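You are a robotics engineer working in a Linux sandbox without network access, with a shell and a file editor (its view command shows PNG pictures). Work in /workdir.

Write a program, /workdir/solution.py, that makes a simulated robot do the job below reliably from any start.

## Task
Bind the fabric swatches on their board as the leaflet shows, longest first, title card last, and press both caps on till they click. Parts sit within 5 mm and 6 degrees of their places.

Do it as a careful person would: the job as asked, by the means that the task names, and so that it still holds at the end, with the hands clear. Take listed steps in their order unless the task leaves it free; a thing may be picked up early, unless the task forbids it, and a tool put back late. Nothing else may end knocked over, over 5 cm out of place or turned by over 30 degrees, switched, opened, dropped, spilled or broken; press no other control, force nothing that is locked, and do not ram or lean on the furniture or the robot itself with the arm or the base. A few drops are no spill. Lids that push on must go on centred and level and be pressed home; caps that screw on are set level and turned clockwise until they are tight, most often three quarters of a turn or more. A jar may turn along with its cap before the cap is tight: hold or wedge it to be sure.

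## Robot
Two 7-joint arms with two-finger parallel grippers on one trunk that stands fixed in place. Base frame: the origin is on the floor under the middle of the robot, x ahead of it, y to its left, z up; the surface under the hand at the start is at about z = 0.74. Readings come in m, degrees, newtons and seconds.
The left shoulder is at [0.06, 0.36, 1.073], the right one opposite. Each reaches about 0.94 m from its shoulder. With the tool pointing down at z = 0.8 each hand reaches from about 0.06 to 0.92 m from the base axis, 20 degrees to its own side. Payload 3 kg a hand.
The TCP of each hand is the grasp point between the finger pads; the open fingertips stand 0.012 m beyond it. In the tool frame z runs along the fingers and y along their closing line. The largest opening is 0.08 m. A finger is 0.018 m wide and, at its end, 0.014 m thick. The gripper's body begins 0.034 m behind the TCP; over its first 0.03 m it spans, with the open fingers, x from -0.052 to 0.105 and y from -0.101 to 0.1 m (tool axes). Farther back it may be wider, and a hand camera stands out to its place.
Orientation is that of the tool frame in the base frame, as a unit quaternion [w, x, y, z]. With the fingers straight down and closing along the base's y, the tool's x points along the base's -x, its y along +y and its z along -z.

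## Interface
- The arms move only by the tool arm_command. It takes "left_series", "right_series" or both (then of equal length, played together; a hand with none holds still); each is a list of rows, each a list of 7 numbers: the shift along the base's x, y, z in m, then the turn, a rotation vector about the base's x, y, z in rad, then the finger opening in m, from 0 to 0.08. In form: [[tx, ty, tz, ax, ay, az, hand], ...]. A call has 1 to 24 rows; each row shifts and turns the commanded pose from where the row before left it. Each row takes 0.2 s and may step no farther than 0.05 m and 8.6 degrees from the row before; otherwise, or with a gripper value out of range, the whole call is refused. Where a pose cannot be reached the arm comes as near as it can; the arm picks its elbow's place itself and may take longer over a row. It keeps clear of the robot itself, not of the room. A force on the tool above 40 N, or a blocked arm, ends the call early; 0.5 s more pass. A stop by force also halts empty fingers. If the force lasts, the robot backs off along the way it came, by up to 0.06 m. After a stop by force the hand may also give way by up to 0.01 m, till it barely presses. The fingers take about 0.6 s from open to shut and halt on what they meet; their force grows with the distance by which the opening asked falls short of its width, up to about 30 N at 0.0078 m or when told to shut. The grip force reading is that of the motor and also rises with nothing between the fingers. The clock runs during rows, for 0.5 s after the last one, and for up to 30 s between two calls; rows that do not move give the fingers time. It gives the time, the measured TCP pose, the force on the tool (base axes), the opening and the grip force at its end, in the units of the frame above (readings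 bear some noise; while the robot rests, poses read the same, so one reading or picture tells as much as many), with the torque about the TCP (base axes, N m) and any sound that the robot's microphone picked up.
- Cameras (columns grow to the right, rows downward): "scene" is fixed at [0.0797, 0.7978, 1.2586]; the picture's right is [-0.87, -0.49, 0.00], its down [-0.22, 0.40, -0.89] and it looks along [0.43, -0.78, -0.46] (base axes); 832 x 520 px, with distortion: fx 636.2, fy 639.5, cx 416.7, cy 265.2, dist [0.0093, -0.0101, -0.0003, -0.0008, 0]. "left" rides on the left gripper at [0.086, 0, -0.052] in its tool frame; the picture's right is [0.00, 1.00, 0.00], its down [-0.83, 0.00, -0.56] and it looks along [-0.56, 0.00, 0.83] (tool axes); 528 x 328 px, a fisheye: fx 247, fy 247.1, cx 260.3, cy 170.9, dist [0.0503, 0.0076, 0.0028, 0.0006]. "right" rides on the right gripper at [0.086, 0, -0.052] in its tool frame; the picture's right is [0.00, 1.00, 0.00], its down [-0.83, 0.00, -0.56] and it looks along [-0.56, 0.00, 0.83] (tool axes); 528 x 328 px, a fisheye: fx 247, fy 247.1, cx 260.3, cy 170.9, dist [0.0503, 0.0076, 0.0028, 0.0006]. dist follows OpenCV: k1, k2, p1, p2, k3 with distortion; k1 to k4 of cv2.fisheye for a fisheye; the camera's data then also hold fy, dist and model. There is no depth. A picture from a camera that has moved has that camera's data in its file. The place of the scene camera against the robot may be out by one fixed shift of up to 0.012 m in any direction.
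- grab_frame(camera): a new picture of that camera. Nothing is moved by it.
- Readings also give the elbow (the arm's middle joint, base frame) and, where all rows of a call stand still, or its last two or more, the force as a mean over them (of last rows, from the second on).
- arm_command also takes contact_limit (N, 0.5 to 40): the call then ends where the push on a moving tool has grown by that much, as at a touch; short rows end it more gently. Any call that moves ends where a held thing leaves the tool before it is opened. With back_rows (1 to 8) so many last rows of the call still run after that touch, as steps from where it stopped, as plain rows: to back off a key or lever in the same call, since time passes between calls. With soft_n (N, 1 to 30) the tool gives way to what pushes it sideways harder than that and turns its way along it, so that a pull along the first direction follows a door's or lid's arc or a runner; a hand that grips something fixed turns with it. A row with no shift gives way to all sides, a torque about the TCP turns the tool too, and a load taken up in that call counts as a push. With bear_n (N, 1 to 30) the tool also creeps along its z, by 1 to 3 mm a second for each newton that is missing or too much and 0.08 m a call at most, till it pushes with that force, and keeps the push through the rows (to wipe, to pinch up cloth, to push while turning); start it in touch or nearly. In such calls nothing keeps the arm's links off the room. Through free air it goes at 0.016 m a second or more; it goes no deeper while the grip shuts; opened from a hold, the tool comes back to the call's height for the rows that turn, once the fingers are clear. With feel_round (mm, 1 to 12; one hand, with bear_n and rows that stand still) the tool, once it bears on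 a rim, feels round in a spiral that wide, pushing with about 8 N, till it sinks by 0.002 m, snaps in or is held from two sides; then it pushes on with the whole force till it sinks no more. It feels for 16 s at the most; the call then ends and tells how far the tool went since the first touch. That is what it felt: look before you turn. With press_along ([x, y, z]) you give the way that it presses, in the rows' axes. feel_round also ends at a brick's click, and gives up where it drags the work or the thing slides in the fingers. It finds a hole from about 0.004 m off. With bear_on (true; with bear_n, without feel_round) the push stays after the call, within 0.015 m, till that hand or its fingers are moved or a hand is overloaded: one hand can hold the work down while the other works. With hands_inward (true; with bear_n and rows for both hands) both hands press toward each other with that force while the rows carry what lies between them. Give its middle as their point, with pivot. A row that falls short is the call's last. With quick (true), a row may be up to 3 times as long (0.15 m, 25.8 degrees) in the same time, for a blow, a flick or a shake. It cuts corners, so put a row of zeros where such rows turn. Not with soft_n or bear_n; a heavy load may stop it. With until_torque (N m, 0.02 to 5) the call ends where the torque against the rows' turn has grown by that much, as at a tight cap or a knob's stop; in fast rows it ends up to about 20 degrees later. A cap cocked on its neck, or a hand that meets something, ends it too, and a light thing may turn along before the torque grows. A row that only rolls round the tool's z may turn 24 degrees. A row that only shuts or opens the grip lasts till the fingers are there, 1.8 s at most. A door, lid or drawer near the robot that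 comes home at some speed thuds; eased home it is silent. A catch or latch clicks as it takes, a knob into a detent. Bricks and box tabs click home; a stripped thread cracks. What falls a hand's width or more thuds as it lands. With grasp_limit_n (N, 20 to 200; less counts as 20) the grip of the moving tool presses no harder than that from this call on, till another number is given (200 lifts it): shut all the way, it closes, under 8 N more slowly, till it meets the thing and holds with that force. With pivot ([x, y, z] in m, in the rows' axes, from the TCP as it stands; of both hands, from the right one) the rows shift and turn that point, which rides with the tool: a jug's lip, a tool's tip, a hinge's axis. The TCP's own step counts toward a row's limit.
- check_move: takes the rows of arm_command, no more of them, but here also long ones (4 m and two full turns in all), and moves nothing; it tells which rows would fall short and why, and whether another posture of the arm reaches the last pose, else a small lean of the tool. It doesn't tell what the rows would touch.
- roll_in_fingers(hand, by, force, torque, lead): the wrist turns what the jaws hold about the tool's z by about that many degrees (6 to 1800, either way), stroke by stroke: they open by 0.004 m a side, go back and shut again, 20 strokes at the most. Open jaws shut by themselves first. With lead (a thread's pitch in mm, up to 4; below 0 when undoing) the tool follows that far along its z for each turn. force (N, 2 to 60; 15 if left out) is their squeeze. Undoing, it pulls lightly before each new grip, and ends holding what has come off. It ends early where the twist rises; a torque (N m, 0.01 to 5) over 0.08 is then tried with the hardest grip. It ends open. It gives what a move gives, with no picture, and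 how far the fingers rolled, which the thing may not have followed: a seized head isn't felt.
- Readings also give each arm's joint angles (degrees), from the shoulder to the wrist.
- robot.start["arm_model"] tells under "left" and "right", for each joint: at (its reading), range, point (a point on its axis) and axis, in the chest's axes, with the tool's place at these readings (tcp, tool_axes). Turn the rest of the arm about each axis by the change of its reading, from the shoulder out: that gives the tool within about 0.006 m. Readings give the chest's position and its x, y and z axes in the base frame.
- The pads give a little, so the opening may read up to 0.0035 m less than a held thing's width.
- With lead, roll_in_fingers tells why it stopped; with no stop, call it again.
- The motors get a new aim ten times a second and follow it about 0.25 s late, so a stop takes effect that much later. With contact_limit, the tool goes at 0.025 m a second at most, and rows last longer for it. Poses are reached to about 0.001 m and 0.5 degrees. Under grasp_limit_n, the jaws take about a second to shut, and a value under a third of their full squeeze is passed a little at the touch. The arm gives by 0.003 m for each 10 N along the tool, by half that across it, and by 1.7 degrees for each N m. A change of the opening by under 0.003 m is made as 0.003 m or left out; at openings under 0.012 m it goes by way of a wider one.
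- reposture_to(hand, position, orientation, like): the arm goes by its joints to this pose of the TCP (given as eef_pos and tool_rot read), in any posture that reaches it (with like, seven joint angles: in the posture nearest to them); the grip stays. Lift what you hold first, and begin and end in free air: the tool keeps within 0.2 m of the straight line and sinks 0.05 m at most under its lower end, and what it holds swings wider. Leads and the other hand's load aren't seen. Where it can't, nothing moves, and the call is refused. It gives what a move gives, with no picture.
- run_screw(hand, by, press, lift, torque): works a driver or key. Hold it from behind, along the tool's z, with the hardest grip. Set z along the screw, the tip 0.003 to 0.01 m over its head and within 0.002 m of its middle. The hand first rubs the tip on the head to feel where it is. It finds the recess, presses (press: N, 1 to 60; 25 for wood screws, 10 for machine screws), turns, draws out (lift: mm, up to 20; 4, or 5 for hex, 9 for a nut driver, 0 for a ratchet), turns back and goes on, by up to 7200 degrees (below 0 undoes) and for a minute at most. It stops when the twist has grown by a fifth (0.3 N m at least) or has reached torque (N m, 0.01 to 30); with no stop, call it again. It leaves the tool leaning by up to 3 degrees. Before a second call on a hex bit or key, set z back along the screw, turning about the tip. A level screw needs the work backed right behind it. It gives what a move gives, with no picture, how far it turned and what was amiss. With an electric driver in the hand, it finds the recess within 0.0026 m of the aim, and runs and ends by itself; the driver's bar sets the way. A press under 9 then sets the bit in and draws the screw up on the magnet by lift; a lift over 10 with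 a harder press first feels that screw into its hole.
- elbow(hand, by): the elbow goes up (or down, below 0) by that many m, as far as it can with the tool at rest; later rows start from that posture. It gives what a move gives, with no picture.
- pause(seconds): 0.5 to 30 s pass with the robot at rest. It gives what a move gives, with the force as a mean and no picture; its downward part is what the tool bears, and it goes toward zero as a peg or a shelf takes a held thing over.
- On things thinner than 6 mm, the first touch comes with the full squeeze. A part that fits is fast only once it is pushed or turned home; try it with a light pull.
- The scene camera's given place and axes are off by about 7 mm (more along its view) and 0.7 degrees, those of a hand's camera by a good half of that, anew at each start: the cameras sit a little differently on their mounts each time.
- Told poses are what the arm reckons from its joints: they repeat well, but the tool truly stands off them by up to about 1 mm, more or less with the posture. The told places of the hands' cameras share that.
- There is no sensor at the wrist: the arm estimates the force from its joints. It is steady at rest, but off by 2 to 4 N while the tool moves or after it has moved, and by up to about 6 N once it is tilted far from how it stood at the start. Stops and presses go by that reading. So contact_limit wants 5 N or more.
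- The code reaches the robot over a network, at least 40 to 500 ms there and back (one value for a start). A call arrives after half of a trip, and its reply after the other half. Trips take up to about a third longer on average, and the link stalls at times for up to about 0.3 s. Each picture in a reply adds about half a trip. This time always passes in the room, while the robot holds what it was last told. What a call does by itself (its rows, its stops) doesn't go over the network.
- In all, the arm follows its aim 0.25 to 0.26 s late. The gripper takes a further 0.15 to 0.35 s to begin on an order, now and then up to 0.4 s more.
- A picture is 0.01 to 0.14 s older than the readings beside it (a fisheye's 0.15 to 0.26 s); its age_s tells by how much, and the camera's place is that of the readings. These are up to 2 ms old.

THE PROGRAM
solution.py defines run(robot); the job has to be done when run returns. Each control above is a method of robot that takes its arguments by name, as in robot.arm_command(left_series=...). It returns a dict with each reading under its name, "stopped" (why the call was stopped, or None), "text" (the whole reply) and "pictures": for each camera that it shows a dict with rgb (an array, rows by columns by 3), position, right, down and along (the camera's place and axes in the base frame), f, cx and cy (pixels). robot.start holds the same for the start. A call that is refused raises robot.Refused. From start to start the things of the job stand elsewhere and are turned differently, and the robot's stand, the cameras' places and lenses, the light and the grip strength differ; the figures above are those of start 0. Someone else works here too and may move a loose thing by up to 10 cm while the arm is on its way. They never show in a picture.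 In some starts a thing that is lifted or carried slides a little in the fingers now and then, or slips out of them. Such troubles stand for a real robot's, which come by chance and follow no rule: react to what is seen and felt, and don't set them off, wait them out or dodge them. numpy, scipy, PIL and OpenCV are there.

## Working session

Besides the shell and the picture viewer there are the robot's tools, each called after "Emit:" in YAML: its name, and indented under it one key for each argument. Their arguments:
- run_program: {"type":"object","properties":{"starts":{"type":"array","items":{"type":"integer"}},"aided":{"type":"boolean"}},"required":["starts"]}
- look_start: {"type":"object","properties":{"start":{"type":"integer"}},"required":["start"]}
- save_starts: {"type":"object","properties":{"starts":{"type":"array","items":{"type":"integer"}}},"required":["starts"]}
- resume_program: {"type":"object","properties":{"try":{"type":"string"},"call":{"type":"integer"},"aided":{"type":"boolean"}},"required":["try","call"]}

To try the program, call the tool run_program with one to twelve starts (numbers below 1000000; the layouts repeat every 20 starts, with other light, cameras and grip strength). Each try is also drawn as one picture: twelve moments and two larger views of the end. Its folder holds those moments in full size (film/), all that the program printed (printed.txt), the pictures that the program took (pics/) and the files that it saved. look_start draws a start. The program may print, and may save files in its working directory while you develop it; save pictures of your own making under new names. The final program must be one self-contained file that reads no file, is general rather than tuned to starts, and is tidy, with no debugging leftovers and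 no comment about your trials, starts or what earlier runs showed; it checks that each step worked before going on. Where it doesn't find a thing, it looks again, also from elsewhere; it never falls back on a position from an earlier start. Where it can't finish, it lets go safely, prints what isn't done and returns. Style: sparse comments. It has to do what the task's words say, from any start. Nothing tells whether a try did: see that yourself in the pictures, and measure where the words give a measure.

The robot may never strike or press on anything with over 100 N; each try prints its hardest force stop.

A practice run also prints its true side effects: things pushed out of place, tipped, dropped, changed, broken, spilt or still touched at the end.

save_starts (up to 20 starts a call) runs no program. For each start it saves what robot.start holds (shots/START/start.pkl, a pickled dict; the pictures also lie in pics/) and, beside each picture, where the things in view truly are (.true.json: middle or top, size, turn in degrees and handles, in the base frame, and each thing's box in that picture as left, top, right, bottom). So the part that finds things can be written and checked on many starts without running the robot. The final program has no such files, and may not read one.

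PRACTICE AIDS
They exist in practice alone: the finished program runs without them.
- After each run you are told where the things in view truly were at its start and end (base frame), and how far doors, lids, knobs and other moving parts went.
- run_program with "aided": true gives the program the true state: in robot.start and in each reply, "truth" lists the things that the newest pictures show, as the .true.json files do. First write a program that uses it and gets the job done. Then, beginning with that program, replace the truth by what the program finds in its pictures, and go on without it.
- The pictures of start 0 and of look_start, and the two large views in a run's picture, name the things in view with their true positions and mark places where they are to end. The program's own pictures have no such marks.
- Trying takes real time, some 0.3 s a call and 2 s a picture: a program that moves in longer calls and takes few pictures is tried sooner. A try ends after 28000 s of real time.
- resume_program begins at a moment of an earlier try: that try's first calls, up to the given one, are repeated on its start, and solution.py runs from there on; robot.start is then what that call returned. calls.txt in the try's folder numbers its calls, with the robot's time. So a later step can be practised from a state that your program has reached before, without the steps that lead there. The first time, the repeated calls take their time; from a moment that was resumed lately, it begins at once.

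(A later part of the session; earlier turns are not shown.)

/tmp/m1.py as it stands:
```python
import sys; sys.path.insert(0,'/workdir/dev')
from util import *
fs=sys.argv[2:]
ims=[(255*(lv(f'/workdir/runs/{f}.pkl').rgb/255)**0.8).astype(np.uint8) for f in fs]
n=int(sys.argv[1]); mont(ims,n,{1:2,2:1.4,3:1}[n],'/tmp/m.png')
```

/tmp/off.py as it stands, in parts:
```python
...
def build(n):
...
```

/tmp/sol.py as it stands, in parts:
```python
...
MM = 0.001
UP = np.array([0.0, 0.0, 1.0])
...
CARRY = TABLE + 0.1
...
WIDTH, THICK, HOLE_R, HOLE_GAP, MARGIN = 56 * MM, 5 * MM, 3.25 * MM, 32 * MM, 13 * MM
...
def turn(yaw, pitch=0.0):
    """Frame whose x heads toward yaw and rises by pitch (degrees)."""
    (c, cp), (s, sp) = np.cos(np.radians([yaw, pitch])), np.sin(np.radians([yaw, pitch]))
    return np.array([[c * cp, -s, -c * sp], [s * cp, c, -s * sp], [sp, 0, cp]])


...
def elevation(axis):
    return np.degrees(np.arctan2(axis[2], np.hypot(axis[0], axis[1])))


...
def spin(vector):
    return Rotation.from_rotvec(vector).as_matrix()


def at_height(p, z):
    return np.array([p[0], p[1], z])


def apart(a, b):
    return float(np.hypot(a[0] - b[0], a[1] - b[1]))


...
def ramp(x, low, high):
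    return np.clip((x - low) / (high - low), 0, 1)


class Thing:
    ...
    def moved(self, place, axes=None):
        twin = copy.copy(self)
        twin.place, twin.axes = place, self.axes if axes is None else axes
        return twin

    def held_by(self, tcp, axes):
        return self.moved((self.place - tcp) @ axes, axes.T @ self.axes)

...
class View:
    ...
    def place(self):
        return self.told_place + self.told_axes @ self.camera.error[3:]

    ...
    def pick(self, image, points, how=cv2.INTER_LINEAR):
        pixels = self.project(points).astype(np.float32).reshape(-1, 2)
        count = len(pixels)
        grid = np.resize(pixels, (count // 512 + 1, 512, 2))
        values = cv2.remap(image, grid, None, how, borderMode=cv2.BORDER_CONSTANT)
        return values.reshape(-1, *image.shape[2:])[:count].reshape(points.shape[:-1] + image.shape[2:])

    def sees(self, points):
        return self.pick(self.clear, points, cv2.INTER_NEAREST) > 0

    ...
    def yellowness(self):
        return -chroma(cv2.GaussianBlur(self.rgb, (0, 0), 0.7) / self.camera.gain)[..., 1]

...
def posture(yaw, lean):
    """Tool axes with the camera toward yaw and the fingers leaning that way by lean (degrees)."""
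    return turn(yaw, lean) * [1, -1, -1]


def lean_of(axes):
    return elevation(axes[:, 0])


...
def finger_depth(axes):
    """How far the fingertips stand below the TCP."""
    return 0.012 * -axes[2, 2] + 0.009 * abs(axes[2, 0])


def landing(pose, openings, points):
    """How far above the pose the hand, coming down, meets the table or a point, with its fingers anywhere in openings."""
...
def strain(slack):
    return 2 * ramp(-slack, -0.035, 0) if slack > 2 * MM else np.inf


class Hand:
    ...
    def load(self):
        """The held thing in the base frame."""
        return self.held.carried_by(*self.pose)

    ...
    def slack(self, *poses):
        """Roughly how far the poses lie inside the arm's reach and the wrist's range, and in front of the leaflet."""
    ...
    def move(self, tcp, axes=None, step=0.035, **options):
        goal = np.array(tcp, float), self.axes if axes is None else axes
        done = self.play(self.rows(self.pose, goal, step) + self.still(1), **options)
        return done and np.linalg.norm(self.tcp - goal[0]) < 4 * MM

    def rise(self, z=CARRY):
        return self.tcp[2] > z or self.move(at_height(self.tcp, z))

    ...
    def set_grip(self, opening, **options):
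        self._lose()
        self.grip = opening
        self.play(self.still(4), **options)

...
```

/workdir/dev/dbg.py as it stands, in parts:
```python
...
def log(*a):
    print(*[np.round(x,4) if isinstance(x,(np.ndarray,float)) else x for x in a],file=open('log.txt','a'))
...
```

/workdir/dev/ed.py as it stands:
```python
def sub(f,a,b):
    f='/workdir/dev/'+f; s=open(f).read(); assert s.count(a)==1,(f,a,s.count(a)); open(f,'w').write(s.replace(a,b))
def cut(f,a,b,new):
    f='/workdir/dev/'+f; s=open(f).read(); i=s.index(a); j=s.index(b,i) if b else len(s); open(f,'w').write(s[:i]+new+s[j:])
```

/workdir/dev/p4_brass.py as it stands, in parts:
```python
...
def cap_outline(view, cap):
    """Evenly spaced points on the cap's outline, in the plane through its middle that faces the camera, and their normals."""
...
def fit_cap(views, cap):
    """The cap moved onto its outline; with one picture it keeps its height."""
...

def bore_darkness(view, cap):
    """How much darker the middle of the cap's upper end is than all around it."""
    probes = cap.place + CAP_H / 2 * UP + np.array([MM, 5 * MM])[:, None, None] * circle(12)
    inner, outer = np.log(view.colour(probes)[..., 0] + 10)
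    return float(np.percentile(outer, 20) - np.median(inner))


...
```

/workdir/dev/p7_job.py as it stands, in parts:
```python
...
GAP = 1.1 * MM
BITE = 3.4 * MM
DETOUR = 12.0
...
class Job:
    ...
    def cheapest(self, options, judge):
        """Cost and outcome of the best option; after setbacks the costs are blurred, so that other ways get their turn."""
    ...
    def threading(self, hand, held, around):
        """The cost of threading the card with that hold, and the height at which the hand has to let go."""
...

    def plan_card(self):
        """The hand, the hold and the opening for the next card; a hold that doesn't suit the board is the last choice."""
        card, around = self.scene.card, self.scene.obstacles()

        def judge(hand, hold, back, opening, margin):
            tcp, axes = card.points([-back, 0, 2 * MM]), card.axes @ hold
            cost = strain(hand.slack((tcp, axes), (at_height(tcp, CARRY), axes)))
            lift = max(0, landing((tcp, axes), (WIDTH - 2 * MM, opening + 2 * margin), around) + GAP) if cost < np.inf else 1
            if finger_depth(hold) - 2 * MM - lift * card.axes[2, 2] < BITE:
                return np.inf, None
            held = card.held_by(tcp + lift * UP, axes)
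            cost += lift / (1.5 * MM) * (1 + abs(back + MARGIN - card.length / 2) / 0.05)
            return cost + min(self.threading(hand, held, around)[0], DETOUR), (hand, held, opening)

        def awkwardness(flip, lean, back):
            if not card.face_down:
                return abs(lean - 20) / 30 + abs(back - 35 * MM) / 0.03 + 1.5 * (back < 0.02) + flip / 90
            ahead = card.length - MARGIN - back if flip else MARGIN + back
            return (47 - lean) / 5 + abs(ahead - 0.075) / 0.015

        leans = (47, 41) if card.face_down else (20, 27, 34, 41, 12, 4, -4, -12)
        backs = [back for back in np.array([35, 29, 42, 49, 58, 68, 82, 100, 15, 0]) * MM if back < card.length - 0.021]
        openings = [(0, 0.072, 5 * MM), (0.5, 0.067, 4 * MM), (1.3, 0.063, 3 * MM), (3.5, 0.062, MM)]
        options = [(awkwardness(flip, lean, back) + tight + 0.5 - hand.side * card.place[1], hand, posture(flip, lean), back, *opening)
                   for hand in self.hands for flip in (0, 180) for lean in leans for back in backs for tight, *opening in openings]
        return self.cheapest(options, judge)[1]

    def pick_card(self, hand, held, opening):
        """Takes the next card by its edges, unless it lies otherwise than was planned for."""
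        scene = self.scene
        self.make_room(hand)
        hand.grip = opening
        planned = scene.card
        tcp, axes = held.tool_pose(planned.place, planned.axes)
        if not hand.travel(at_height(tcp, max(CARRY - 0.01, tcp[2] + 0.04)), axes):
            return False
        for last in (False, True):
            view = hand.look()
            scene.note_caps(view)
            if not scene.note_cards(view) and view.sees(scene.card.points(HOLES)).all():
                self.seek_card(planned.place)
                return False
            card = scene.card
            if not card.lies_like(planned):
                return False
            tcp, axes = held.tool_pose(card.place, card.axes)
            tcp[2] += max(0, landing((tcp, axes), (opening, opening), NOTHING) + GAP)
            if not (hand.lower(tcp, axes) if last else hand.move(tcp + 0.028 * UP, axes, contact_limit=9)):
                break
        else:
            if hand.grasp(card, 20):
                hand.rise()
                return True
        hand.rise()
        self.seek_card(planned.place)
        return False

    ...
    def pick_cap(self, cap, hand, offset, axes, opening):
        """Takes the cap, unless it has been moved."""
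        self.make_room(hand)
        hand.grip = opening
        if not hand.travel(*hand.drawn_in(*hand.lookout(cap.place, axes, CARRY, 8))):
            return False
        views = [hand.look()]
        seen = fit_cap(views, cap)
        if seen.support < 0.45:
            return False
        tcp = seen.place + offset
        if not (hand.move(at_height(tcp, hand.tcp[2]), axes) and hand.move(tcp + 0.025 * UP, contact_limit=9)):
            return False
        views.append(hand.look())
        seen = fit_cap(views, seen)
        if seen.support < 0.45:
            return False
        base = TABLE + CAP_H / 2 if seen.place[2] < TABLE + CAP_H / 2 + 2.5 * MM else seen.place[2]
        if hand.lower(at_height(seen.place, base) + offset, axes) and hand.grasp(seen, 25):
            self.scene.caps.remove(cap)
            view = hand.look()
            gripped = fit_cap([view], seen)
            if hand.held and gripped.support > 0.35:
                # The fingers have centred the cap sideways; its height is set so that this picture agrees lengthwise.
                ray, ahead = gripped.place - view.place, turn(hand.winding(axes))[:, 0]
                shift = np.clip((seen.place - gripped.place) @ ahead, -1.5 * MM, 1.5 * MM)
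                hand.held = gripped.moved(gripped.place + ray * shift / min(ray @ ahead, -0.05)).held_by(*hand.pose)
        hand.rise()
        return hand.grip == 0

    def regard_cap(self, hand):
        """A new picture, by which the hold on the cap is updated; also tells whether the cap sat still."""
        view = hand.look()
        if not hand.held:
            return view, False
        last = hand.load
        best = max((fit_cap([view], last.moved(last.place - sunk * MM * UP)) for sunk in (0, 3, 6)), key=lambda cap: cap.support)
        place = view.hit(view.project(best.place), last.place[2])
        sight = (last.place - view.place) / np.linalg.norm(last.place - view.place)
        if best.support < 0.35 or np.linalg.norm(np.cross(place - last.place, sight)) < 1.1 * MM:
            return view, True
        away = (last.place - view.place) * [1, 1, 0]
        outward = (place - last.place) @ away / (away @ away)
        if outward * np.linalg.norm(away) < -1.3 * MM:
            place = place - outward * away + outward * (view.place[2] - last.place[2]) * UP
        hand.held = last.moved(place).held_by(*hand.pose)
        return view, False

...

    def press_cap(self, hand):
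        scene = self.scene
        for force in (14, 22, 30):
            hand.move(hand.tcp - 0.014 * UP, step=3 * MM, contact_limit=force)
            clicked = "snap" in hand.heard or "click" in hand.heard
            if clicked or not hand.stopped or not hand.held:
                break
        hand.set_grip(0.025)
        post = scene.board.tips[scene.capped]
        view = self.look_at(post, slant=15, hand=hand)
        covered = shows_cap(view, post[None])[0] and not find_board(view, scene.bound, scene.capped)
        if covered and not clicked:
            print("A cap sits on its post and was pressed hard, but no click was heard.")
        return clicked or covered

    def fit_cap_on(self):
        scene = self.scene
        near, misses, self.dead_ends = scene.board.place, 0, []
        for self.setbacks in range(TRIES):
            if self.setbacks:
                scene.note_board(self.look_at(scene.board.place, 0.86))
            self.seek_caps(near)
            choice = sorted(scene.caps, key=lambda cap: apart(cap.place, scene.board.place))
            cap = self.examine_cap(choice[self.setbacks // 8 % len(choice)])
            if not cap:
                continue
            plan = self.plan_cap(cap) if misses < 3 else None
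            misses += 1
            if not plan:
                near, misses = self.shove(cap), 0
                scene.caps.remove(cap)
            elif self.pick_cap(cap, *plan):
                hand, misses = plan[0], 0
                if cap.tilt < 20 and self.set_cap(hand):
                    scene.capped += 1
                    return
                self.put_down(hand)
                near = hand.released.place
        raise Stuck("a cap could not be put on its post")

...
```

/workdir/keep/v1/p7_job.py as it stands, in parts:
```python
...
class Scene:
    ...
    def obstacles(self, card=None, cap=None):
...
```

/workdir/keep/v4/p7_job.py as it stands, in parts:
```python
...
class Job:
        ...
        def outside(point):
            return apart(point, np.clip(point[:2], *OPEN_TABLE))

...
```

```bash
cd /workdir/dev; python - <<'E'
from ed import *
sub('p4_brass.py','''def bore_darkness(''','''def brass_fill(view, cap):
    """How much more brass shows just inside the cap's outline than just outside."""
    points, normals = cap_outline(view, cap)
    inner, outer = ramp(view.pick(view.yellowness(), np.array([points - 1.2 * MM * normals, points + 1.2 * MM * normals])), 0.4, 0.9)
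    return float(np.mean((inner - outer) * view.sees(points)))


def bore_darkness(''')
sub('p7_job.py','''        best = max((fit_cap([view], last.moved(last.place - sunk * MM * UP)) for sunk in (0, 3, 6)), key=lambda cap: cap.support)
''','''        fits = [fit_cap([view], last.moved(last.place - sunk * MM * UP)) for sunk in (0, 3, 6, 9)]
        score, best = max(((cap.support + brass_fill(view, cap), cap) for cap in fits), key=lambda fit: fit[0])
''')
sub('p7_job.py','if best.support < 0.35 or np.linalg.norm(np.cross','if score < 0.68 or np.linalg.norm(np.cross')
sub('p7_job.py','gripped.support > 0.35','gripped.support > 0.45')
cut('p7_job.py','    def press_cap(self, hand):','    def fit_cap_on','''    def press_cap(self, hand):
        """Presses harder and harder, and lets go once the cap has clicked; tells whether it has."""
        for force in (14, 22, 30):
            hand.move(hand.tcp - 0.014 * UP, step=3 * MM, contact_limit=force)
            if "snap" in hand.heard or "click" in hand.heard:
                hand.set_grip(0.025)
                hand.rise()
                return True
            if not hand.stopped or not hand.held:
                break
        return False

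''')
E
cd ..; cat > /tmp/t19.py <<'E'
import sys; sys.path.insert(0,'/workdir/dev')
from util import *
r='/workdir/runs/'+sys.argv[1]; L=open(r+'/log.txt').read().split('\n'); last={}
for i,l in enumerate(L):
    if l.startswith('  look'):
        T=pickle.load(open(r+'/'+l.split()[1],'rb'))['truth'] or []
        for t in T:
            if 'rest' in t['name'] or 'board' in t['name']:
                k=(t['name'],t['centre'][1]>0 and 'rest' in t['name'])
                if k in last and (apart(last[k]['centre'],t['centre'])>0.004 or abs(last[k]['yaw']-t['yaw'])>2): print(i+1,l,k,last[k]['centre'],last[k]['yaw'],'->',t['centre'],t['yaw'])
                last[k]=t
E
python /tmp/t19.py 030_start3; python /tmp/t19.py 030_start7;  python /tmp/t19.py 030_start16; grep -n "SHOVE\|PLAN_CARD\|INJ" runs/030_start3/log.txt | cut -c1-200
```

```text
85   look v022.pkl ('card rest', False) [0.637, -0.258, 0.745] -89.0 -> [0.631, -0.264, 0.745] -82.0
101   look v024.pkl ('card rest', False) [0.631, -0.264, 0.745] -82.0 -> [0.625, -0.291, 0.745] -73.0
455   look v099.pkl ('card rest', True) [0.6, 0.232, 0.745] -96.0 -> [0.602, 0.225, 0.745] -97.0
717   look v166.pkl ('swatch board', False) [0.624, 0.07, 0.771] -93.0 -> [0.6, 0.069, 0.771] -94.0
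338   look v075.pkl ('swatch board', False) [0.721, 0.004, 0.771] -89.0 -> [0.726, 0.003, 0.771] -89.0
52:PLAN_CARD 0 right pos [-35.0, 0.0, 2.0] lean 12.0 roll 0.0 yaw 0.0 op 0.072 at [707.7, -213.0, 756.0] yaw 1 pitch 0 roll 0 sup 0.00 | err [0.7, -0.5, 0.5] true tilt 0
63:INJECTED DROP
76:PLAN_CARD 0 None at [678.8, -77.2, 752.6] yaw 6 pitch -1 roll -17 sup 1.00 | err [1.2, -0.4, 0.2] true tilt 17
83:SHOVE [ 0.5492 -0.0904  0.7526]
92:PLAN_CARD 0 None at [580.8, -81.2, 749.7] yaw 8 pitch -1 roll -10 sup 0.98 | err [1.5, -1.1, 0.2] true tilt 12
99:SHOVE [ 0.5475 -0.1249  0.7497]
108:PLAN_CARD 0 None at [547.2, -120.9, 750.9] yaw 11 pitch -1 roll -13 sup 1.00 | err [0.6, -0.7, 0.1] true tilt 13
115:SHOVE [ 0.553  -0.149   0.7509]
124:PLAN_CARD 0 None at [551.2, -136.0, 753.8] yaw 16 pitch -0 roll -17 sup 1.00 | err [1.2, -0.4, 0.6] true tilt 17
130:SHOVE [ 0.5506 -0.1366  0.7538]
139:PLAN_CARD 0 left pos [-41.8, -1.7, 8.9] lean -4.0 roll 0.0 yaw 0.0 op 0.062 at [551.0, -136.8, 755.8] yaw 16 pitch 1 roll -14 sup 1.00 | err [0.9, -0.6, 0.7] true tilt 14
171:PLAN_CARD 1 left pos [-35.0, -0.0, 2.0] lean 12.0 roll 0.0 yaw -0.0 op 0.072 at [668.1, 267.9, 756.0] yaw -6 pitch 0 roll 0 sup 0.00 | err [-0.0, -0.3, 0.5] true tilt 0
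182:INJECTED DROP
195:PLAN_CARD 1 left pos [0.2, -1.4, 9.9] lean 12.0 roll -0.0 yaw -0.0 op 0.067 at [666.8, 225.3, 753.7] yaw -6 pitch 2 roll -10 sup 0.92 | err [-0.3, -0.5, -2.4] true tilt 12
231:PLAN_CARD 2 right pos [-35.0, -0.0, 2.0] lean 20.0 roll 0.0 yaw 0.0 op 0.072 at [641.4, 95.4, 756.0] yaw -6 pitch 0 roll 0 sup 0.00 | err [-0.3, -1.0, 0.5] true tilt 0
243:INJECTED DROP
265:PLAN_CARD 2 left pos [-49.0, -0.0, 8.7] lean 4.0 roll 0.0 yaw 0.0 op 0.072 at [655.0, 23.3, 767.0] yaw 7 pitch 0 roll 0 sup 0.94 | err [0.3, 0.7, 0.5] true tilt 0
301:PLAN_CARD 3 right pos [-100.0, -0.0, 2.0] lean 4.0 roll 0.0 yaw 0.0 op 0.072 at [689.1, -387.9, 756.0] yaw 2 pitch 0 roll 0 sup 0.00 | err [-22.4, 26.7, 0.5] true tilt 0
314:PLAN_CARD 3 right pos [-49.0, -0.0, 9.5] lean 12.0 roll 0.0 yaw -0.0 op 0.072 at [710.5, -402.3, 756.0] yaw 17 pitch 0 roll 0 sup 1.00 | err [1.1, -0.5, 0.5] true tilt 0
325:INJECTED DROP
347:PLAN_CARD 3 left pos [-49.0, 0.0, 8.7] lean 4.0 roll 0.0 yaw -0.0 op 0.072 at [655.0, 5.0, 772.0] yaw 12 pitch 0 roll 0 sup 1.00 | err [-0.4, -0.2, 0.5] true tilt 0
383:PLAN_CARD 4 left pos [-35.0, 0.0, 2.7] lean 4.0 roll 0.0 yaw 0.0 op 0.072 at [654.9, 357.4, 756.0] yaw -6 pitch 0 roll 0 sup 0.00 | err [0.2, 1.0, 0.5] true tilt 0
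406:PLAN_CARD 4 None at [654.6, 303.3, 751.4] yaw -3 pitch 0 roll 0 sup 0.82 | err [0.7, -0.4, -2.1] true tilt 9
413:SHOVE [0.7222 0.2989 0.7514]
422:PLAN_CARD 4 left pos [-35.3, -1.0, 10.7] lean 20.0 roll 0.0 yaw 0.0 op 0.062 at [716.5, 309.8, 748.5] yaw -0 pitch -2 roll -7 sup 0.86 | err [-0.6, -0.4, -1.6] true tilt 9
433:INJECTED DROP
446:PLAN_CARD 4 left pos [-36.1, 0.3, 6.7] lean 20.0 roll -0.0 yaw 0.0 op 0.072 at [690.7, 170.6, 748.5] yaw 13 pitch -13 roll 4 sup 0.90 | err [0.2, 0.5, 0.9] true tilt 11
481:PLAN_CARD 5 left pos [-35.0, 0.0, 2.0] lean 20.0 roll 0.0 yaw 0.0 op 0.072 at [543.2, -159.9, 756.0] yaw 14 pitch 0 roll 0 sup 0.66 | err [-3.4, -2.9, 2.5] true tilt 10
485:PLAN_CARD 5 left pos [-28.7, 0.0, 3.2] lean 4.0 roll -0.0 yaw -0.0 op 0.072 at [545.7, -157.3, 759.1] yaw 13 pitch 13 roll 0 sup 0.96 | err [0.6, 0.4, -2.1] true tilt 10
514:PLAN_CARD 6 right pos [-42.0, -0.0, 2.0] lean 20.0 roll 0.0 yaw -0.0 op 0.072 at [621.2, 185.4, 756.0] yaw -6 pitch 0 roll 0 sup 0.00 | err [0.4, 5.2, 0.5] true tilt 0
526:INJECTED DROP
548:PLAN_CARD 6 left pos [-29.0, 0.0, 8.6] lean 4.0 roll 0.0 yaw 0.0 op 0.072 at [656.1, 3.2, 787.0] yaw 13 pitch 0 roll 0 sup 0.99 | err [-0.3, 0.4, 0.5] true tilt 0
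580:PLAN_CARD 7 right pos [-29.0, -0.0, 8.7] lean 4.0 roll 0.0 yaw 0.0 op 0.072 at [656.5, -327.5, 756.0] yaw 17 pitch 0 roll 0 sup 1.00 | err [0.8, 0.1, 0.5] true tilt 0
592:INJECTED DROP
614:PLAN_CARD 7 left pos [-35.0, -0.0, 7.9] lean 20.0 roll 0.0 yaw 0.0 op 0.072 at [654.9, 4.7, 792.0] yaw 13 pitch 0 roll 0 sup 0.99 | err [-0.2, -0.4, 0.5] true tilt 0
668:INJECTED DROP
692:SHOVE [0.5451 0.1342 0.7509]
716:INJECTED DROP
779:INJECTED DROP
```

```bash
cd /workdir; sed -n 64,139p runs/030_start3/log.txt | cut -c1-150 | grep -v "board\|HOME"; python /tmp/m1.py 3 030_start3/v020 030_start3/v021 030_start3/v023 030_start3/v025 030_start3/v027 030_start3/v029
```

```text
  play r 8  -> [0.6364, -0.0572, 0.8397] hd 10 ln 12 F [0.1, -0.3, 0.3] op 0.0683 t 77.5   
  look v019.pkl
REGARD_CARD None
THREAD_CARD 
  play r 6  -> [0.6107, -0.0709, 0.8898] hd 17 ln 20 F [0.0, 0.9, 0.3] op 0.0683 t 79.6   
  look v020.pkl
  play r 5  -> [0.6083, -0.0949, 0.8354] hd 15 ln 12 F [0.2, 1.2, 0.8] op 0.0683 t 82.1   
  look v021.pkl
SEEK_CARD at [678.8, -77.2, 752.6] yaw 6 pitch -1 roll -17 sup 1.00 | err [1.2, -0.4, 0.2] true tilt 17
PLAN_CARD 0 None at [678.8, -77.2, 752.6] yaw 6 pitch -1 roll -17 sup 1.00 | err [1.2, -0.4, 0.2] true tilt 17
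  play r 19  -> [0.6197, -0.0676, 0.8399] hd -84 ln -0 F [-0.7, 0.8, -0.7] op 0.0 t 90.2   
  play r 3 {'contact_limit': 9} -> [0.62, -0.0683, 0.7776] hd -84 ln -0 F [-0.2, 0.2, -0.7] op 0.0 t 93.5   
  play r 13 {'contact_limit': 6} -> [0.6202, -0.068, 0.7636] hd -84 ln -0 F [-1.9, 0.3, 1.0] op 0.0 t 96.2 STOP the force on the tool changed by as mu
  play r 27 {'bear_n': 6} -> [0.4905, -0.0812, 0.7626] hd -84 ln -0 F [2.5, 1.2, 6.6] op 0.0 t 102.9   
  play r 4  -> [0.4899, -0.0814, 0.8375] hd -84 ln -0 F [-0.1, -0.4, 0.2] op 0.0 t 104.3   
  play r 4  -> [0.4898, -0.0814, 0.8375] hd -84 ln -0 F [-0.1, -0.4, 0.1] op 0.0703 t 106.4   
SHOVE [ 0.5492 -0.0904  0.7526]
  play r 20  -> [0.4939, -0.11, 0.8904] hd 19 ln 12 F [-0.8, -0.9, -0.5] op 0.0703 t 111.1   
  look v022.pkl
  play r 5  -> [0.5114, -0.1019, 0.8345] hd 18 ln 12 F [0.2, 0.6, 0.7] op 0.0703 t 113.4   
  look v023.pkl
SEEK_CARD at [580.8, -81.2, 749.7] yaw 8 pitch -1 roll -10 sup 0.98 | err [1.5, -1.1, 0.2] true tilt 12
PLAN_CARD 0 None at [580.8, -81.2, 749.7] yaw 8 pitch -1 roll -10 sup 0.98 | err [1.5, -1.1, 0.2] true tilt 12
  play r 25  -> [0.5244, -0.0733, 0.8404] hd -127 ln 0 F [-1.3, 1.1, 0.7] op 0.0 t 122.5   
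  play r 3 {'contact_limit': 9} -> [0.5256, -0.0735, 0.7767] hd -127 ln 0 F [0.3, -0.6, 0.8] op 0.0 t 125.8   
  play r 13 {'contact_limit': 6} -> [0.5258, -0.0733, 0.7633] hd -127 ln 0 F [-0.8, -0.3, 0.4] op 0.0 t 128.5 STOP the force on the tool changed by as
  play r 13 {'bear_n': 6} -> [0.492, -0.1172, 0.7639] hd -127 ln -0 F [1.5, 2.4, 3.8] op 0.0 t 131.8   
  play r 4  -> [0.4904, -0.1183, 0.8381] hd -127 ln -0 F [-0.7, 0.3, -2.1] op 0.0 t 133.2   
  play r 4  -> [0.4904, -0.1182, 0.838] hd -127 ln -0 F [-0.8, 0.2, -2.1] op 0.0706 t 135.3   
SHOVE [ 0.5475 -0.1249  0.7497]
  play r 26  -> [0.4914, -0.1401, 0.8896] hd 16 ln 12 F [0.1, -0.1, 0.4] op 0.0706 t 141.9   
  look v024.pkl
  play r 5  -> [0.4873, -0.1372, 0.8354] hd 17 ln 4 F [0.5, 0.9, 0.9] op 0.0706 t 144.3   
  look v025.pkl
SEEK_CARD at [547.2, -120.9, 750.9] yaw 11 pitch -1 roll -13 sup 1.00 | err [0.6, -0.7, 0.1] true tilt 13
PLAN_CARD 0 None at [547.2, -120.9, 750.9] yaw 11 pitch -1 roll -13 sup 1.00 | err [0.6, -0.7, 0.1] true tilt 13
  play r 17  -> [0.4689, -0.091, 0.8398] hd -79 ln 0 F [-0.7, -0.1, 1.3] op 0.0 t 150.6   
  play r 4 {'contact_limit': 9} -> [0.4689, -0.0901, 0.7683] hd -79 ln 0 F [0.7, 1.0, -1.1] op 0.0 t 154.3   
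  play r 7 {'contact_limit': 9} -> [0.4693, -0.0912, 0.7528] hd -79 ln -0 F [0.6, 1.2, 1.6] op 0.0 t 156.6   
  play r 5 {'contact_limit': 9} -> [0.4749, -0.1187, 0.7531] hd -79 ln -0 F [0.3, 1.1, -0.6] op 0.0 t 158.6   
  play r 4  -> [0.4745, -0.1189, 0.8398] hd -79 ln -0 F [-0.6, 0.0, -0.6] op 0.0 t 160.0   
  play r 4  -> [0.4745, -0.1189, 0.8398] hd -79 ln -0 F [-0.7, 0.0, -0.6] op 0.0703 t 162.1   
SHOVE [ 0.553  -0.149   0.7509]
  play r 18  -> [0.4962, -0.1618, 0.8903] hd 13 ln 12 F [-2.4, 0.7, -1.1] op 0.0703 t 166.4   
  look v026.pkl
  play r 5  -> [0.4898, -0.1516, 0.8348] hd 15 ln 4 F [0.2, 0.3, -0.2] op 0.0703 t 168.7   
  look v027.pkl
SEEK_CARD at [551.2, -136.0, 753.8] yaw 16 pitch -0 roll -17 sup 1.00 | err [1.2, -0.4, 0.6] true tilt 17
PLAN_CARD 0 None at [551.2, -136.0, 753.8] yaw 16 pitch -0 roll -17 sup 1.00 | err [1.2, -0.4, 0.6] true tilt 17
  play r 17  -> [0.4958, -0.1976, 0.8399] hd -74 ln -0 F [-0.5, -0.1, -0.2] op 0.0 t 174.9   
  play r 4 {'contact_limit': 9} -> [0.4948, -0.198, 0.7683] hd -74 ln -0 F [-0.9, 0.9, 0.2] op 0.0 t 178.6   
  play r 7 {'contact_limit': 9} -> [0.4945, -0.1983, 0.7631] hd -74 ln -0 F [-0.6, -0.9, 1.9] op 0.0 t 179.8 STOP the force on the tool changed by as 
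  play r 4  -> [0.4953, -0.1981, 0.8396] hd -74 ln -0 F [-0.8, 0.0, -0.3] op 0.0 t 181.3   
  play r 4  -> [0.4954, -0.198, 0.8394] hd -74 ln -0 F [-0.8, 0.0, -0.2] op 0.07 t 183.6   
SHOVE [ 0.5506 -0.1366  0.7538]
  play r 18  -> [0.494, -0.1522, 0.8905] hd 14 ln 12 F [1.6, -1.3, 0.4] op 0.07 t 187.8   
  look v028.pkl
  play r 5  -> [0.4902, -0.1524, 0.8347] hd 15 ln 4 F [0.4, -0.1, -0.3] op 0.07 t 190.1   
  look v029.pkl
SEEK_CARD at [551.0, -136.8, 755.8] yaw 16 pitch 1 roll -14 sup 1.00 | err [0.9, -0.6, 0.7] true tilt 14
PLAN_CARD 0 left pos [-41.8, -1.7, 8.9] lean -4.0 roll 0.0 yaw 0.0 op 0.062 at [551.0, -136.8, 755.8] yaw 16 pitch 1 roll -14 sup 1.00 | err [0.9, -0.
```

View /tmp/m.png

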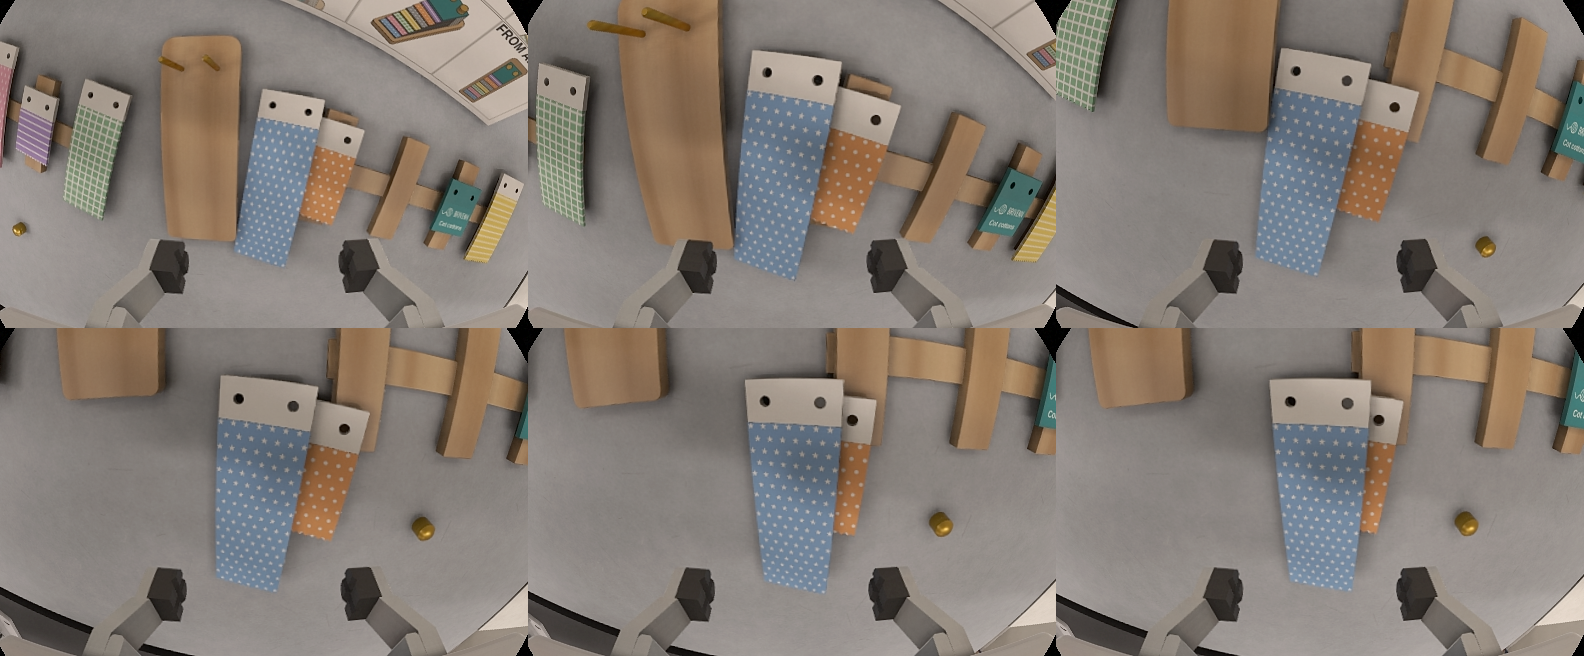

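```bash
cat /tmp/off.py; cat /tmp/t13.py; cd /workdir; grep -c "PLAN_CARD . None" runs/0{19,20,21,22,23,24,30}_start*/log.txt | grep -v ":0"
```

```text
import sys; sys.path.insert(0,"/workdir/dev")
from util import *
class R:
    def __init__(s,n): s.start=pickle.load(open(f'/workdir/shots/{n}/start.pkl','rb'))
def build(n):
    job=Job(R(n)); sc=job.scene; T=truth(n)
    cs=sorted(tcards(T),key=lambda c:-c[0])
    if len(cs)<8: return None
    b=[t for t in T if t['name']=='swatch board'][0]; y=b['yaw']+90; f=turn(y)
    mid=np.array(b['centre'])+f[:,0]*(BOARD_L/2-BOARD_END)
    sc.board=Board(mid+f[:,1]*0.016,mid-f[:,1]*0.016,MM)
    sc.lay_out([Card(at_height(p,ON_REST),turn(y),LENGTHS[i],i==7) for i,(L,p,y) in enumerate(cs)],[None]*8)
    sc.caps=[Cap(np.array(t['centre']),turn(0)) for t in T if 'cap' in t['name']]
    sc.leaflet=max([sc.leaflet]+[c.place[0]+CAP_R+12*MM for c in sc.caps])
    for h in job.hands: h.leaflet=sc.leaflet
    return job
if __name__=='__main__':
  for n in range(20):
    job=build(n)
    if not job: print(n,'incomplete'); continue
    sc=job.scene; out=[]; t0=time.time()
    for sc.bound in range(8):
        p=job.plan_card()
        if not p: out.append('NONE'); continue
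        h,held,o=p; q=-held.place@held.axes*1000
        c=job.threading(h,held,sc.obstacles())[0]
        out.append('%s%d/%d/%d/%d%s'%(h.name[0],-q[0],round(np.degrees(np.arcsin(held.axes[2,0]))),round(q[2]),o*1000,'' if c<99 else '*'))
    sc.bound=8; t1=time.time()
    for sc.capped in range(2):
        cap=min(sc.caps,key=lambda c:apart(c.place,sc.board.place)); p=job.plan_cap(cap); sc.caps.remove(cap)
        out.append('NONE' if not p else '%s%d/%d/%d%s'%(p[0].name[0].upper(),p[0].winding(p[2]),round(lean_of(p[2])),p[3]*1000,'' if job.capping(p[0],lean_of(p[2]))[0]<99 else '*'))
    print(n,' '.join(out),'%.1f %.1f'%(t1-t0,time.time()-t1))
import sys; sys.path.insert(0,'/tmp')
from off import *
rng=np.random.default_rng(int(sys.argv[1]))
res=[]
for it in range(int(sys.argv[2])):
    n=rng.integers(20); job=build(n)
    if not job: continue
    sc=job.scene; sc.bound=k=rng.integers(8); c0=sc.card
    for _ in range(300):
        t=rng.random(); p=c0.place*(1-t)+sc.board.place*t+rng.normal(0,0.025,3)
        c=c0.moved(at_height(p,TABLE+THICK),turn(c0.yaw+t*wrap(sc.board.yaw-c0.yaw)+rng.normal(0,8)))
        if c.gaps(sc.obstacles()).min()>0 and c.corners()[:,0].max()<sc.leaflet: break
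    else: continue
    sc.cards[k]=c; out=[]; t0=time.time()
    for job.setbacks in range(1,9):
        if job.plan_card(): out.append('PICK'); break
        try: h,tcp,axes,step,drawn=job.plan_shove(sc.card)
        except TypeError: out.append('STUCK'); break
        if not drawn: step=step-0.008*step/np.linalg.norm(step)
        hit=max(np.sum(sc.card.gaps(sc.obstacles(but=sc.caps)-s*step)<-MM) for s in np.linspace(0,1,8))
        out.append('%s%s%s'%('D' if drawn else 'P',np.round(step[:2]*100).astype(int).tolist(),'!%d'%hit if hit else ''))
        for cap in sc.caps:
            if any(sc.card.gaps(cap.place[None]-s*step)[0]<CAP_R for s in np.linspace(0,1,8)):
                while sc.card.gaps(cap.place[None]-step)[0]<CAP_R or any(sc.card.gaps(cap.place[None]-s*step)[0]<CAP_R-MM for s in np.linspace(0,1,8)): cap.place=cap.place+step/np.linalg.norm(step)*2*MM
        sc.cards[k]=sc.card.moved(sc.card.place+step)
    if out!=['PICK']: print(n,k,np.round(c.place[:2],3),round(c.yaw),' '.join(out),'%.1f'%(time.time()-t0))
    res.append(out[-1]=='PICK')
print(len(res),sum(res))
runs/019_start0/log.txt:5
runs/019_start2/log.txt:1
runs/019_start7/log.txt:2
runs/022_start0/log.txt:23
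runs/022_start34/log.txt:4
runs/023_start16/log.txt:7
runs/023_start7/log.txt:22
runs/023_start9/log.txt:1
runs/024_start47/log.txt:11
runs/030_start16/log.txt:4
runs/030_start3/log.txt:5
runs/030_start7/log.txt:3grep: runs/020_start*/log.txt: No such file or directory
```

```bash
cd /workdir/dev; cp p7_job.py /tmp/p7_before.py; python - <<'E'
from ed import *
cut('p7_job.py','    def plan_card(self):','    def pick_card','''    def plan_card(self):
        """The hand, the hold and the opening for the next card; a hold that doesn't suit the board is the last choice."""
        card, around = self.scene.card, self.scene.obstacles()

        def judge(hand, hold, back, opening, margin):
            low_edge = WIDTH / 2 * abs(hold[2, 1])
            above = min(2 * MM, 7 * MM - low_edge)
            tcp, axes = card.points([-back, 0, above]), card.axes @ hold
            cost = strain(hand.slack((tcp, axes), (at_height(tcp, CARRY), axes)))
            if cost == np.inf:
                return cost, None
            lift = max(0, landing((tcp, axes), (WIDTH - 2 * MM, opening + 2 * margin), around) + GAP)
            if finger_depth(hold) - low_edge - above - lift * card.axes[2, 2] < BITE:
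                return np.inf, None
            held = card.held_by(tcp + lift * UP, axes)
            cost += lift / (1.5 * MM) * (1 + abs(back + MARGIN - card.length / 2) / 0.05)
            return cost + min(self.threading(hand, held, around)[0], DETOUR), (hand, held, opening)

        def awkwardness(flip, lean, back):
            if not card.face_down:
                return abs(lean - 20) / 30 + abs(back - 35 * MM) / 0.03 + 1.5 * (back < 0.02) + flip / 90
            ahead = card.length - MARGIN - back if flip else MARGIN + back
            return (47 - lean) / 5 + abs(ahead - 0.075) / 0.015

        slope = elevation(card.axes[:, 1])
        rolls = [0] + [roll * np.sign(slope) for roll in (5, 10, 15, 20) if roll < abs(slope) + 2]
        leans = (47, 41) if card.face_down else (20, 27, 34, 41, 12, 4, -4, -12)
        backs = [back * MM for back in (35, 29, 42, 49, 58, 68, 82, 100, 120, 140, 15, 0) if back * MM < card.length - 0.021]
        openings = [(0, 0.072, 5 * MM), (0.5, 0.067, 4 * MM), (1.3, 0.063, 3 * MM), (3.5, 0.062, MM)]
        options = [(awkwardness(flip, lean, back) + tight + abs(roll) / 2 + 0.5 - hand.side * card.place[1],
                    hand, spin(np.radians([-roll, 0, 0])) @ posture(flip, lean), back, *opening)
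                   for hand in self.hands for flip in (0, 180) for lean in leans for roll in rolls
                   for back in backs for tight, *opening in openings]
        return self.cheapest(options, judge)[1]

''')
E
cat > /tmp/t20.py <<'E'
import sys,re; sys.path.insert(0,'/tmp')
from off import *
n=ok=0
for r in sorted(glob.glob('/workdir/runs/0[123]*_start*')):
    if not os.path.exists(r+'/log.txt'): continue
    s=int(r.split('start')[1])%20; L=open(r+'/log.txt').read().split('\n')
    for i,l in enumerate(L):
        m=re.match(r'PLAN_CARD (\d) None at \[(.*?)\] yaw (\S+) pitch (\S+) roll (\S+) .*true tilt (\d+)',l)
        if not m: continue
        job=build(s)
        if not job: continue
        sc=job.scene; sc.bound=k=int(m[1]); p=np.array(eval(m[2]))*MM
        sc.cards[k]=sc.card.moved(p,turn(float(m[3]),float(m[4]))@spin(np.radians([float(m[5]),0,0])))
        t0=time.time(); pl=job.plan_card(); n+=1; ok+=pl is not None
        o=''
        if pl:
            h,held,op=pl; o='%s %s lean %.0f roll %.0f op %d thread %.1f'%(h.name,np.round(-held.place@held.axes*1000),lean_of(held.axes.T),np.degrees(held.axes[1,2]),op*1000,job.threading(h,held,sc.obstacles())[0])
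        print(r[-12:],k,m[2],m[3],'pitch',m[4],'roll',m[5],'tilt',m[6],'->',o,'%.1f'%(time.time()-t0))
print(n,ok)
E
python /tmp/t20.py
```

```text
s/019_start0 2 622.1, 134.3, 743.8 20 pitch 1 roll -4 tilt 0 ->  3.9
s/019_start0 2 627.4, 98.0, 752.1 18 pitch -2 roll 15 tilt 18 -> left [-82.   2.   9.] lean 41 roll 5 op 62 thread 1.0 4.9
s/019_start0 2 628.5, 48.0, 752.5 18 pitch -2 roll 16 tilt 17 -> left [-58.   1.   6.] lean 20 roll 10 op 63 thread 0.1 4.5
s/019_start0 2 631.0, 35.4, 750.6 17 pitch 2 roll 11 tilt 13 -> left [-15.   0.   4.] lean -4 roll 10 op 62 thread 0.1 5.3
s/019_start0 2 614.8, 27.6, 750.6 16 pitch 5 roll 9 tilt 12 -> left [0. 1. 7.] lean -12 roll 5 op 72 thread 0.0 5.6
s/019_start2 2 585.0, 195.0, 751.8 -8 pitch -0 roll 14 tilt 13 ->  8.5
s/019_start7 2 657.5, 125.5, 764.1 -10 pitch 6 roll -2 tilt 9 -> right [ 1. -0. 11.] lean 41 roll 0 op 62 thread inf 4.6
s/019_start7 2 635.4, 123.7, 754.6 -10 pitch 0 roll -12 tilt 14 ->  10.9
/023_start16 3 738.5, -49.4, 751.0 -0 pitch -1 roll 13 tilt 14 ->  12.5
/023_start16 3 769.1, -50.6, 750.7 0 pitch -1 roll 13 tilt 14 ->  8.5
/023_start16 3 799.7, -51.5, 750.0 1 pitch -2 roll 12 tilt 13 ->  5.7
/023_start16 3 830.2, -52.5, 749.8 1 pitch -1 roll 10 tilt 13 ->  3.5
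/023_start16 3 860.4, -53.7, 745.0 1 pitch 0 roll 0 tilt 0 ->  0.6
/023_start16 3 870.3, -53.6, 745.0 1 pitch 0 roll 0 tilt 0 ->  0.5
/023_start16 3 888.5, -51.0, 745.0 2 pitch 0 roll 0 tilt 0 ->  0.3
s/023_start7 3 681.9, -48.1, 755.5 3 pitch 1 roll -15 tilt 16 ->  15.2
s/023_start7 3 679.9, -24.5, 750.3 7 pitch -0 roll -12 tilt 12 ->  13.6
s/023_start7 3 756.6, -0.9, 748.1 6 pitch -0 roll -6 tilt 6 -> right [-15.  -0.   7.] lean -4 roll 5 op 72 thread inf 4.1
s/023_start7 3 756.6, -1.5, 745.0 6 pitch 0 roll 0 tilt 6 -> right [-15.   0.  10.] lean -12 roll 0 op 72 thread inf 2.2
s/023_start7 3 730.4, -4.1, 745.0 6 pitch 0 roll 0 tilt 6 ->  3.2
s/023_start7 3 744.5, -3.0, 745.0 4 pitch 0 roll 0 tilt 0 -> right [-0. -0. 10.] lean -12 roll 0 op 72 thread inf 2.7
s/023_start7 3 721.1, -3.7, 745.0 4 pitch 0 roll 0 tilt 0 ->  3.4
s/023_start7 3 737.9, -2.7, 745.0 5 pitch 0 roll 0 tilt 0 -> right [0. 0. 9.] lean -4 roll 0 op 72 thread inf 3.2
s/023_start7 3 755.2, -1.4, 745.0 5 pitch 0 roll 0 tilt 0 -> right [-15.  -0.   9.] lean -4 roll 0 op 72 thread inf 2.3
s/023_start7 3 732.5, -2.0, 745.0 5 pitch 0 roll 0 tilt 0 ->  3.4
s/023_start7 3 745.7, 0.5, 745.0 5 pitch 0 roll 0 tilt 0 -> left [-0. -0. 10.] lean -12 roll 0 op 72 thread inf 2.7
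s/023_start7 3 721.2, -2.7, 745.0 5 pitch 0 roll 0 tilt 0 ->  3.5
s/023_start7 3 726.7, -1.1, 745.0 5 pitch 0 roll 0 tilt 0 ->  3.6
s/023_start7 3 750.7, 0.5, 745.0 5 pitch 0 roll 0 tilt 0 -> left [-15.  -0.   9.] lean -4 roll 0 op 72 thread inf 2.4
s/023_start7 3 730.2, 0.8, 745.0 5 pitch 0 roll 0 tilt 0 ->  3.4
s/023_start7 3 747.5, -0.4, 745.0 5 pitch 0 roll 0 tilt 0 -> right [-0. -0. 10.] lean -12 roll 0 op 72 thread inf 2.5
s/023_start7 3 725.8, -1.2, 745.0 5 pitch 0 roll 0 tilt 0 ->  3.2
s/023_start7 3 744.3, -0.0, 745.0 5 pitch 0 roll 0 tilt 0 -> left [-0. -0. 10.] lean -12 roll 0 op 72 thread inf 2.3
s/023_start7 3 720.2, -1.3, 745.0 5 pitch 0 roll 0 tilt 0 ->  3.4
s/023_start7 3 743.7, 0.3, 745.0 6 pitch 0 roll 0 tilt 0 -> left [-0. -0. 10.] lean -12 roll 0 op 72 thread inf 2.4
s/023_start7 3 721.1, -1.2, 745.0 6 pitch 0 roll 0 tilt 0 ->  3.2
s/023_start7 3 732.2, 0.3, 745.0 6 pitch 0 roll 0 tilt 0 ->  3.4
s/023_start9 2 767.6, 111.1, 745.0 10 pitch 0 roll 0 tilt 0 ->  2.6
/024_start47 3 701.1, -31.8, 751.5 10 pitch -2 roll -13 tilt 15 ->  10.9
/024_start47 3 698.7, -22.3, 749.4 10 pitch -2 roll -9 tilt 11 ->  11.4
/024_start47 3 699.1, -17.1, 745.0 11 pitch 0 roll 0 tilt 9 ->  4.0
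/024_start47 3 697.6, -8.9, 747.5 10 pitch -2 roll -5 tilt 6 ->  8.2
/024_start47 3 685.8, -10.6, 747.3 9 pitch -3 roll -3 tilt 6 ->  4.4
/024_start47 3 678.3, -4.6, 745.0 9 pitch 0 roll 0 tilt 0 -> left [-68.   0.  11.] lean 27 roll 0 op 63 thread 1.6 4.6
/024_start47 3 698.1, -3.3, 745.0 8 pitch 0 roll 0 tilt 0 -> right [-100.   -0.    9.] lean 4 roll 0 op 63 thread inf 4.3
/024_start47 5 656.8, -67.8, 748.6 9 pitch 2 roll -13 tilt 19 ->  7.1
/024_start47 5 656.7, -64.7, 752.1 10 pitch -1 roll -16 tilt 18 ->  9.7
/024_start47 5 653.2, -44.8, 745.0 10 pitch 0 roll 0 tilt 4 ->  3.3
/024_start47 5 651.8, -30.0, 745.0 9 pitch 0 roll 0 tilt 0 ->  4.1
/030_start16 3 738.9, -48.5, 749.9 1 pitch -1 roll 12 tilt 14 ->  10.6
/030_start16 3 744.2, -51.6, 749.5 1 pitch -1 roll 11 tilt 14 ->  11.0
/030_start16 3 750.7, -55.0, 750.2 1 pitch -1 roll 12 tilt 13 ->  10.3
/030_start16 3 758.7, -58.8, 749.4 1 pitch -2 roll 11 tilt 13 ->  9.8
s/030_start3 0 678.8, -77.2, 752.6 6 pitch -1 roll -17 tilt 17 ->  12.1
s/030_start3 0 580.8, -81.2, 749.7 8 pitch -1 roll -10 tilt 12 -> left [-58.  -0.   5.] lean 20 roll -10 op 72 thread 0.6 5.2
s/030_start3 0 547.2, -120.9, 750.9 11 pitch -1 roll -13 tilt 13 -> left [-68.  -1.   6.] lean 27 roll -10 op 63 thread 0.3 4.6
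s/030_start3 0 551.2, -136.0, 753.8 16 pitch -0 roll -17 tilt 17 -> right [-42.  -1.   1.] lean 4 roll -15 op 63 thread 1.6 6.5
s/030_start3 4 654.6, 303.3, 751.4 -3 pitch 0 roll 0 tilt 9 ->  1.0
s/030_start7 3 679.3, -24.4, 744.7 10 pitch -6 roll 3 tilt 0 ->  4.2
s/030_start7 3 677.8, -10.4, 745.0 10 pitch 0 roll 0 tilt 0 ->  4.4
60 20
```

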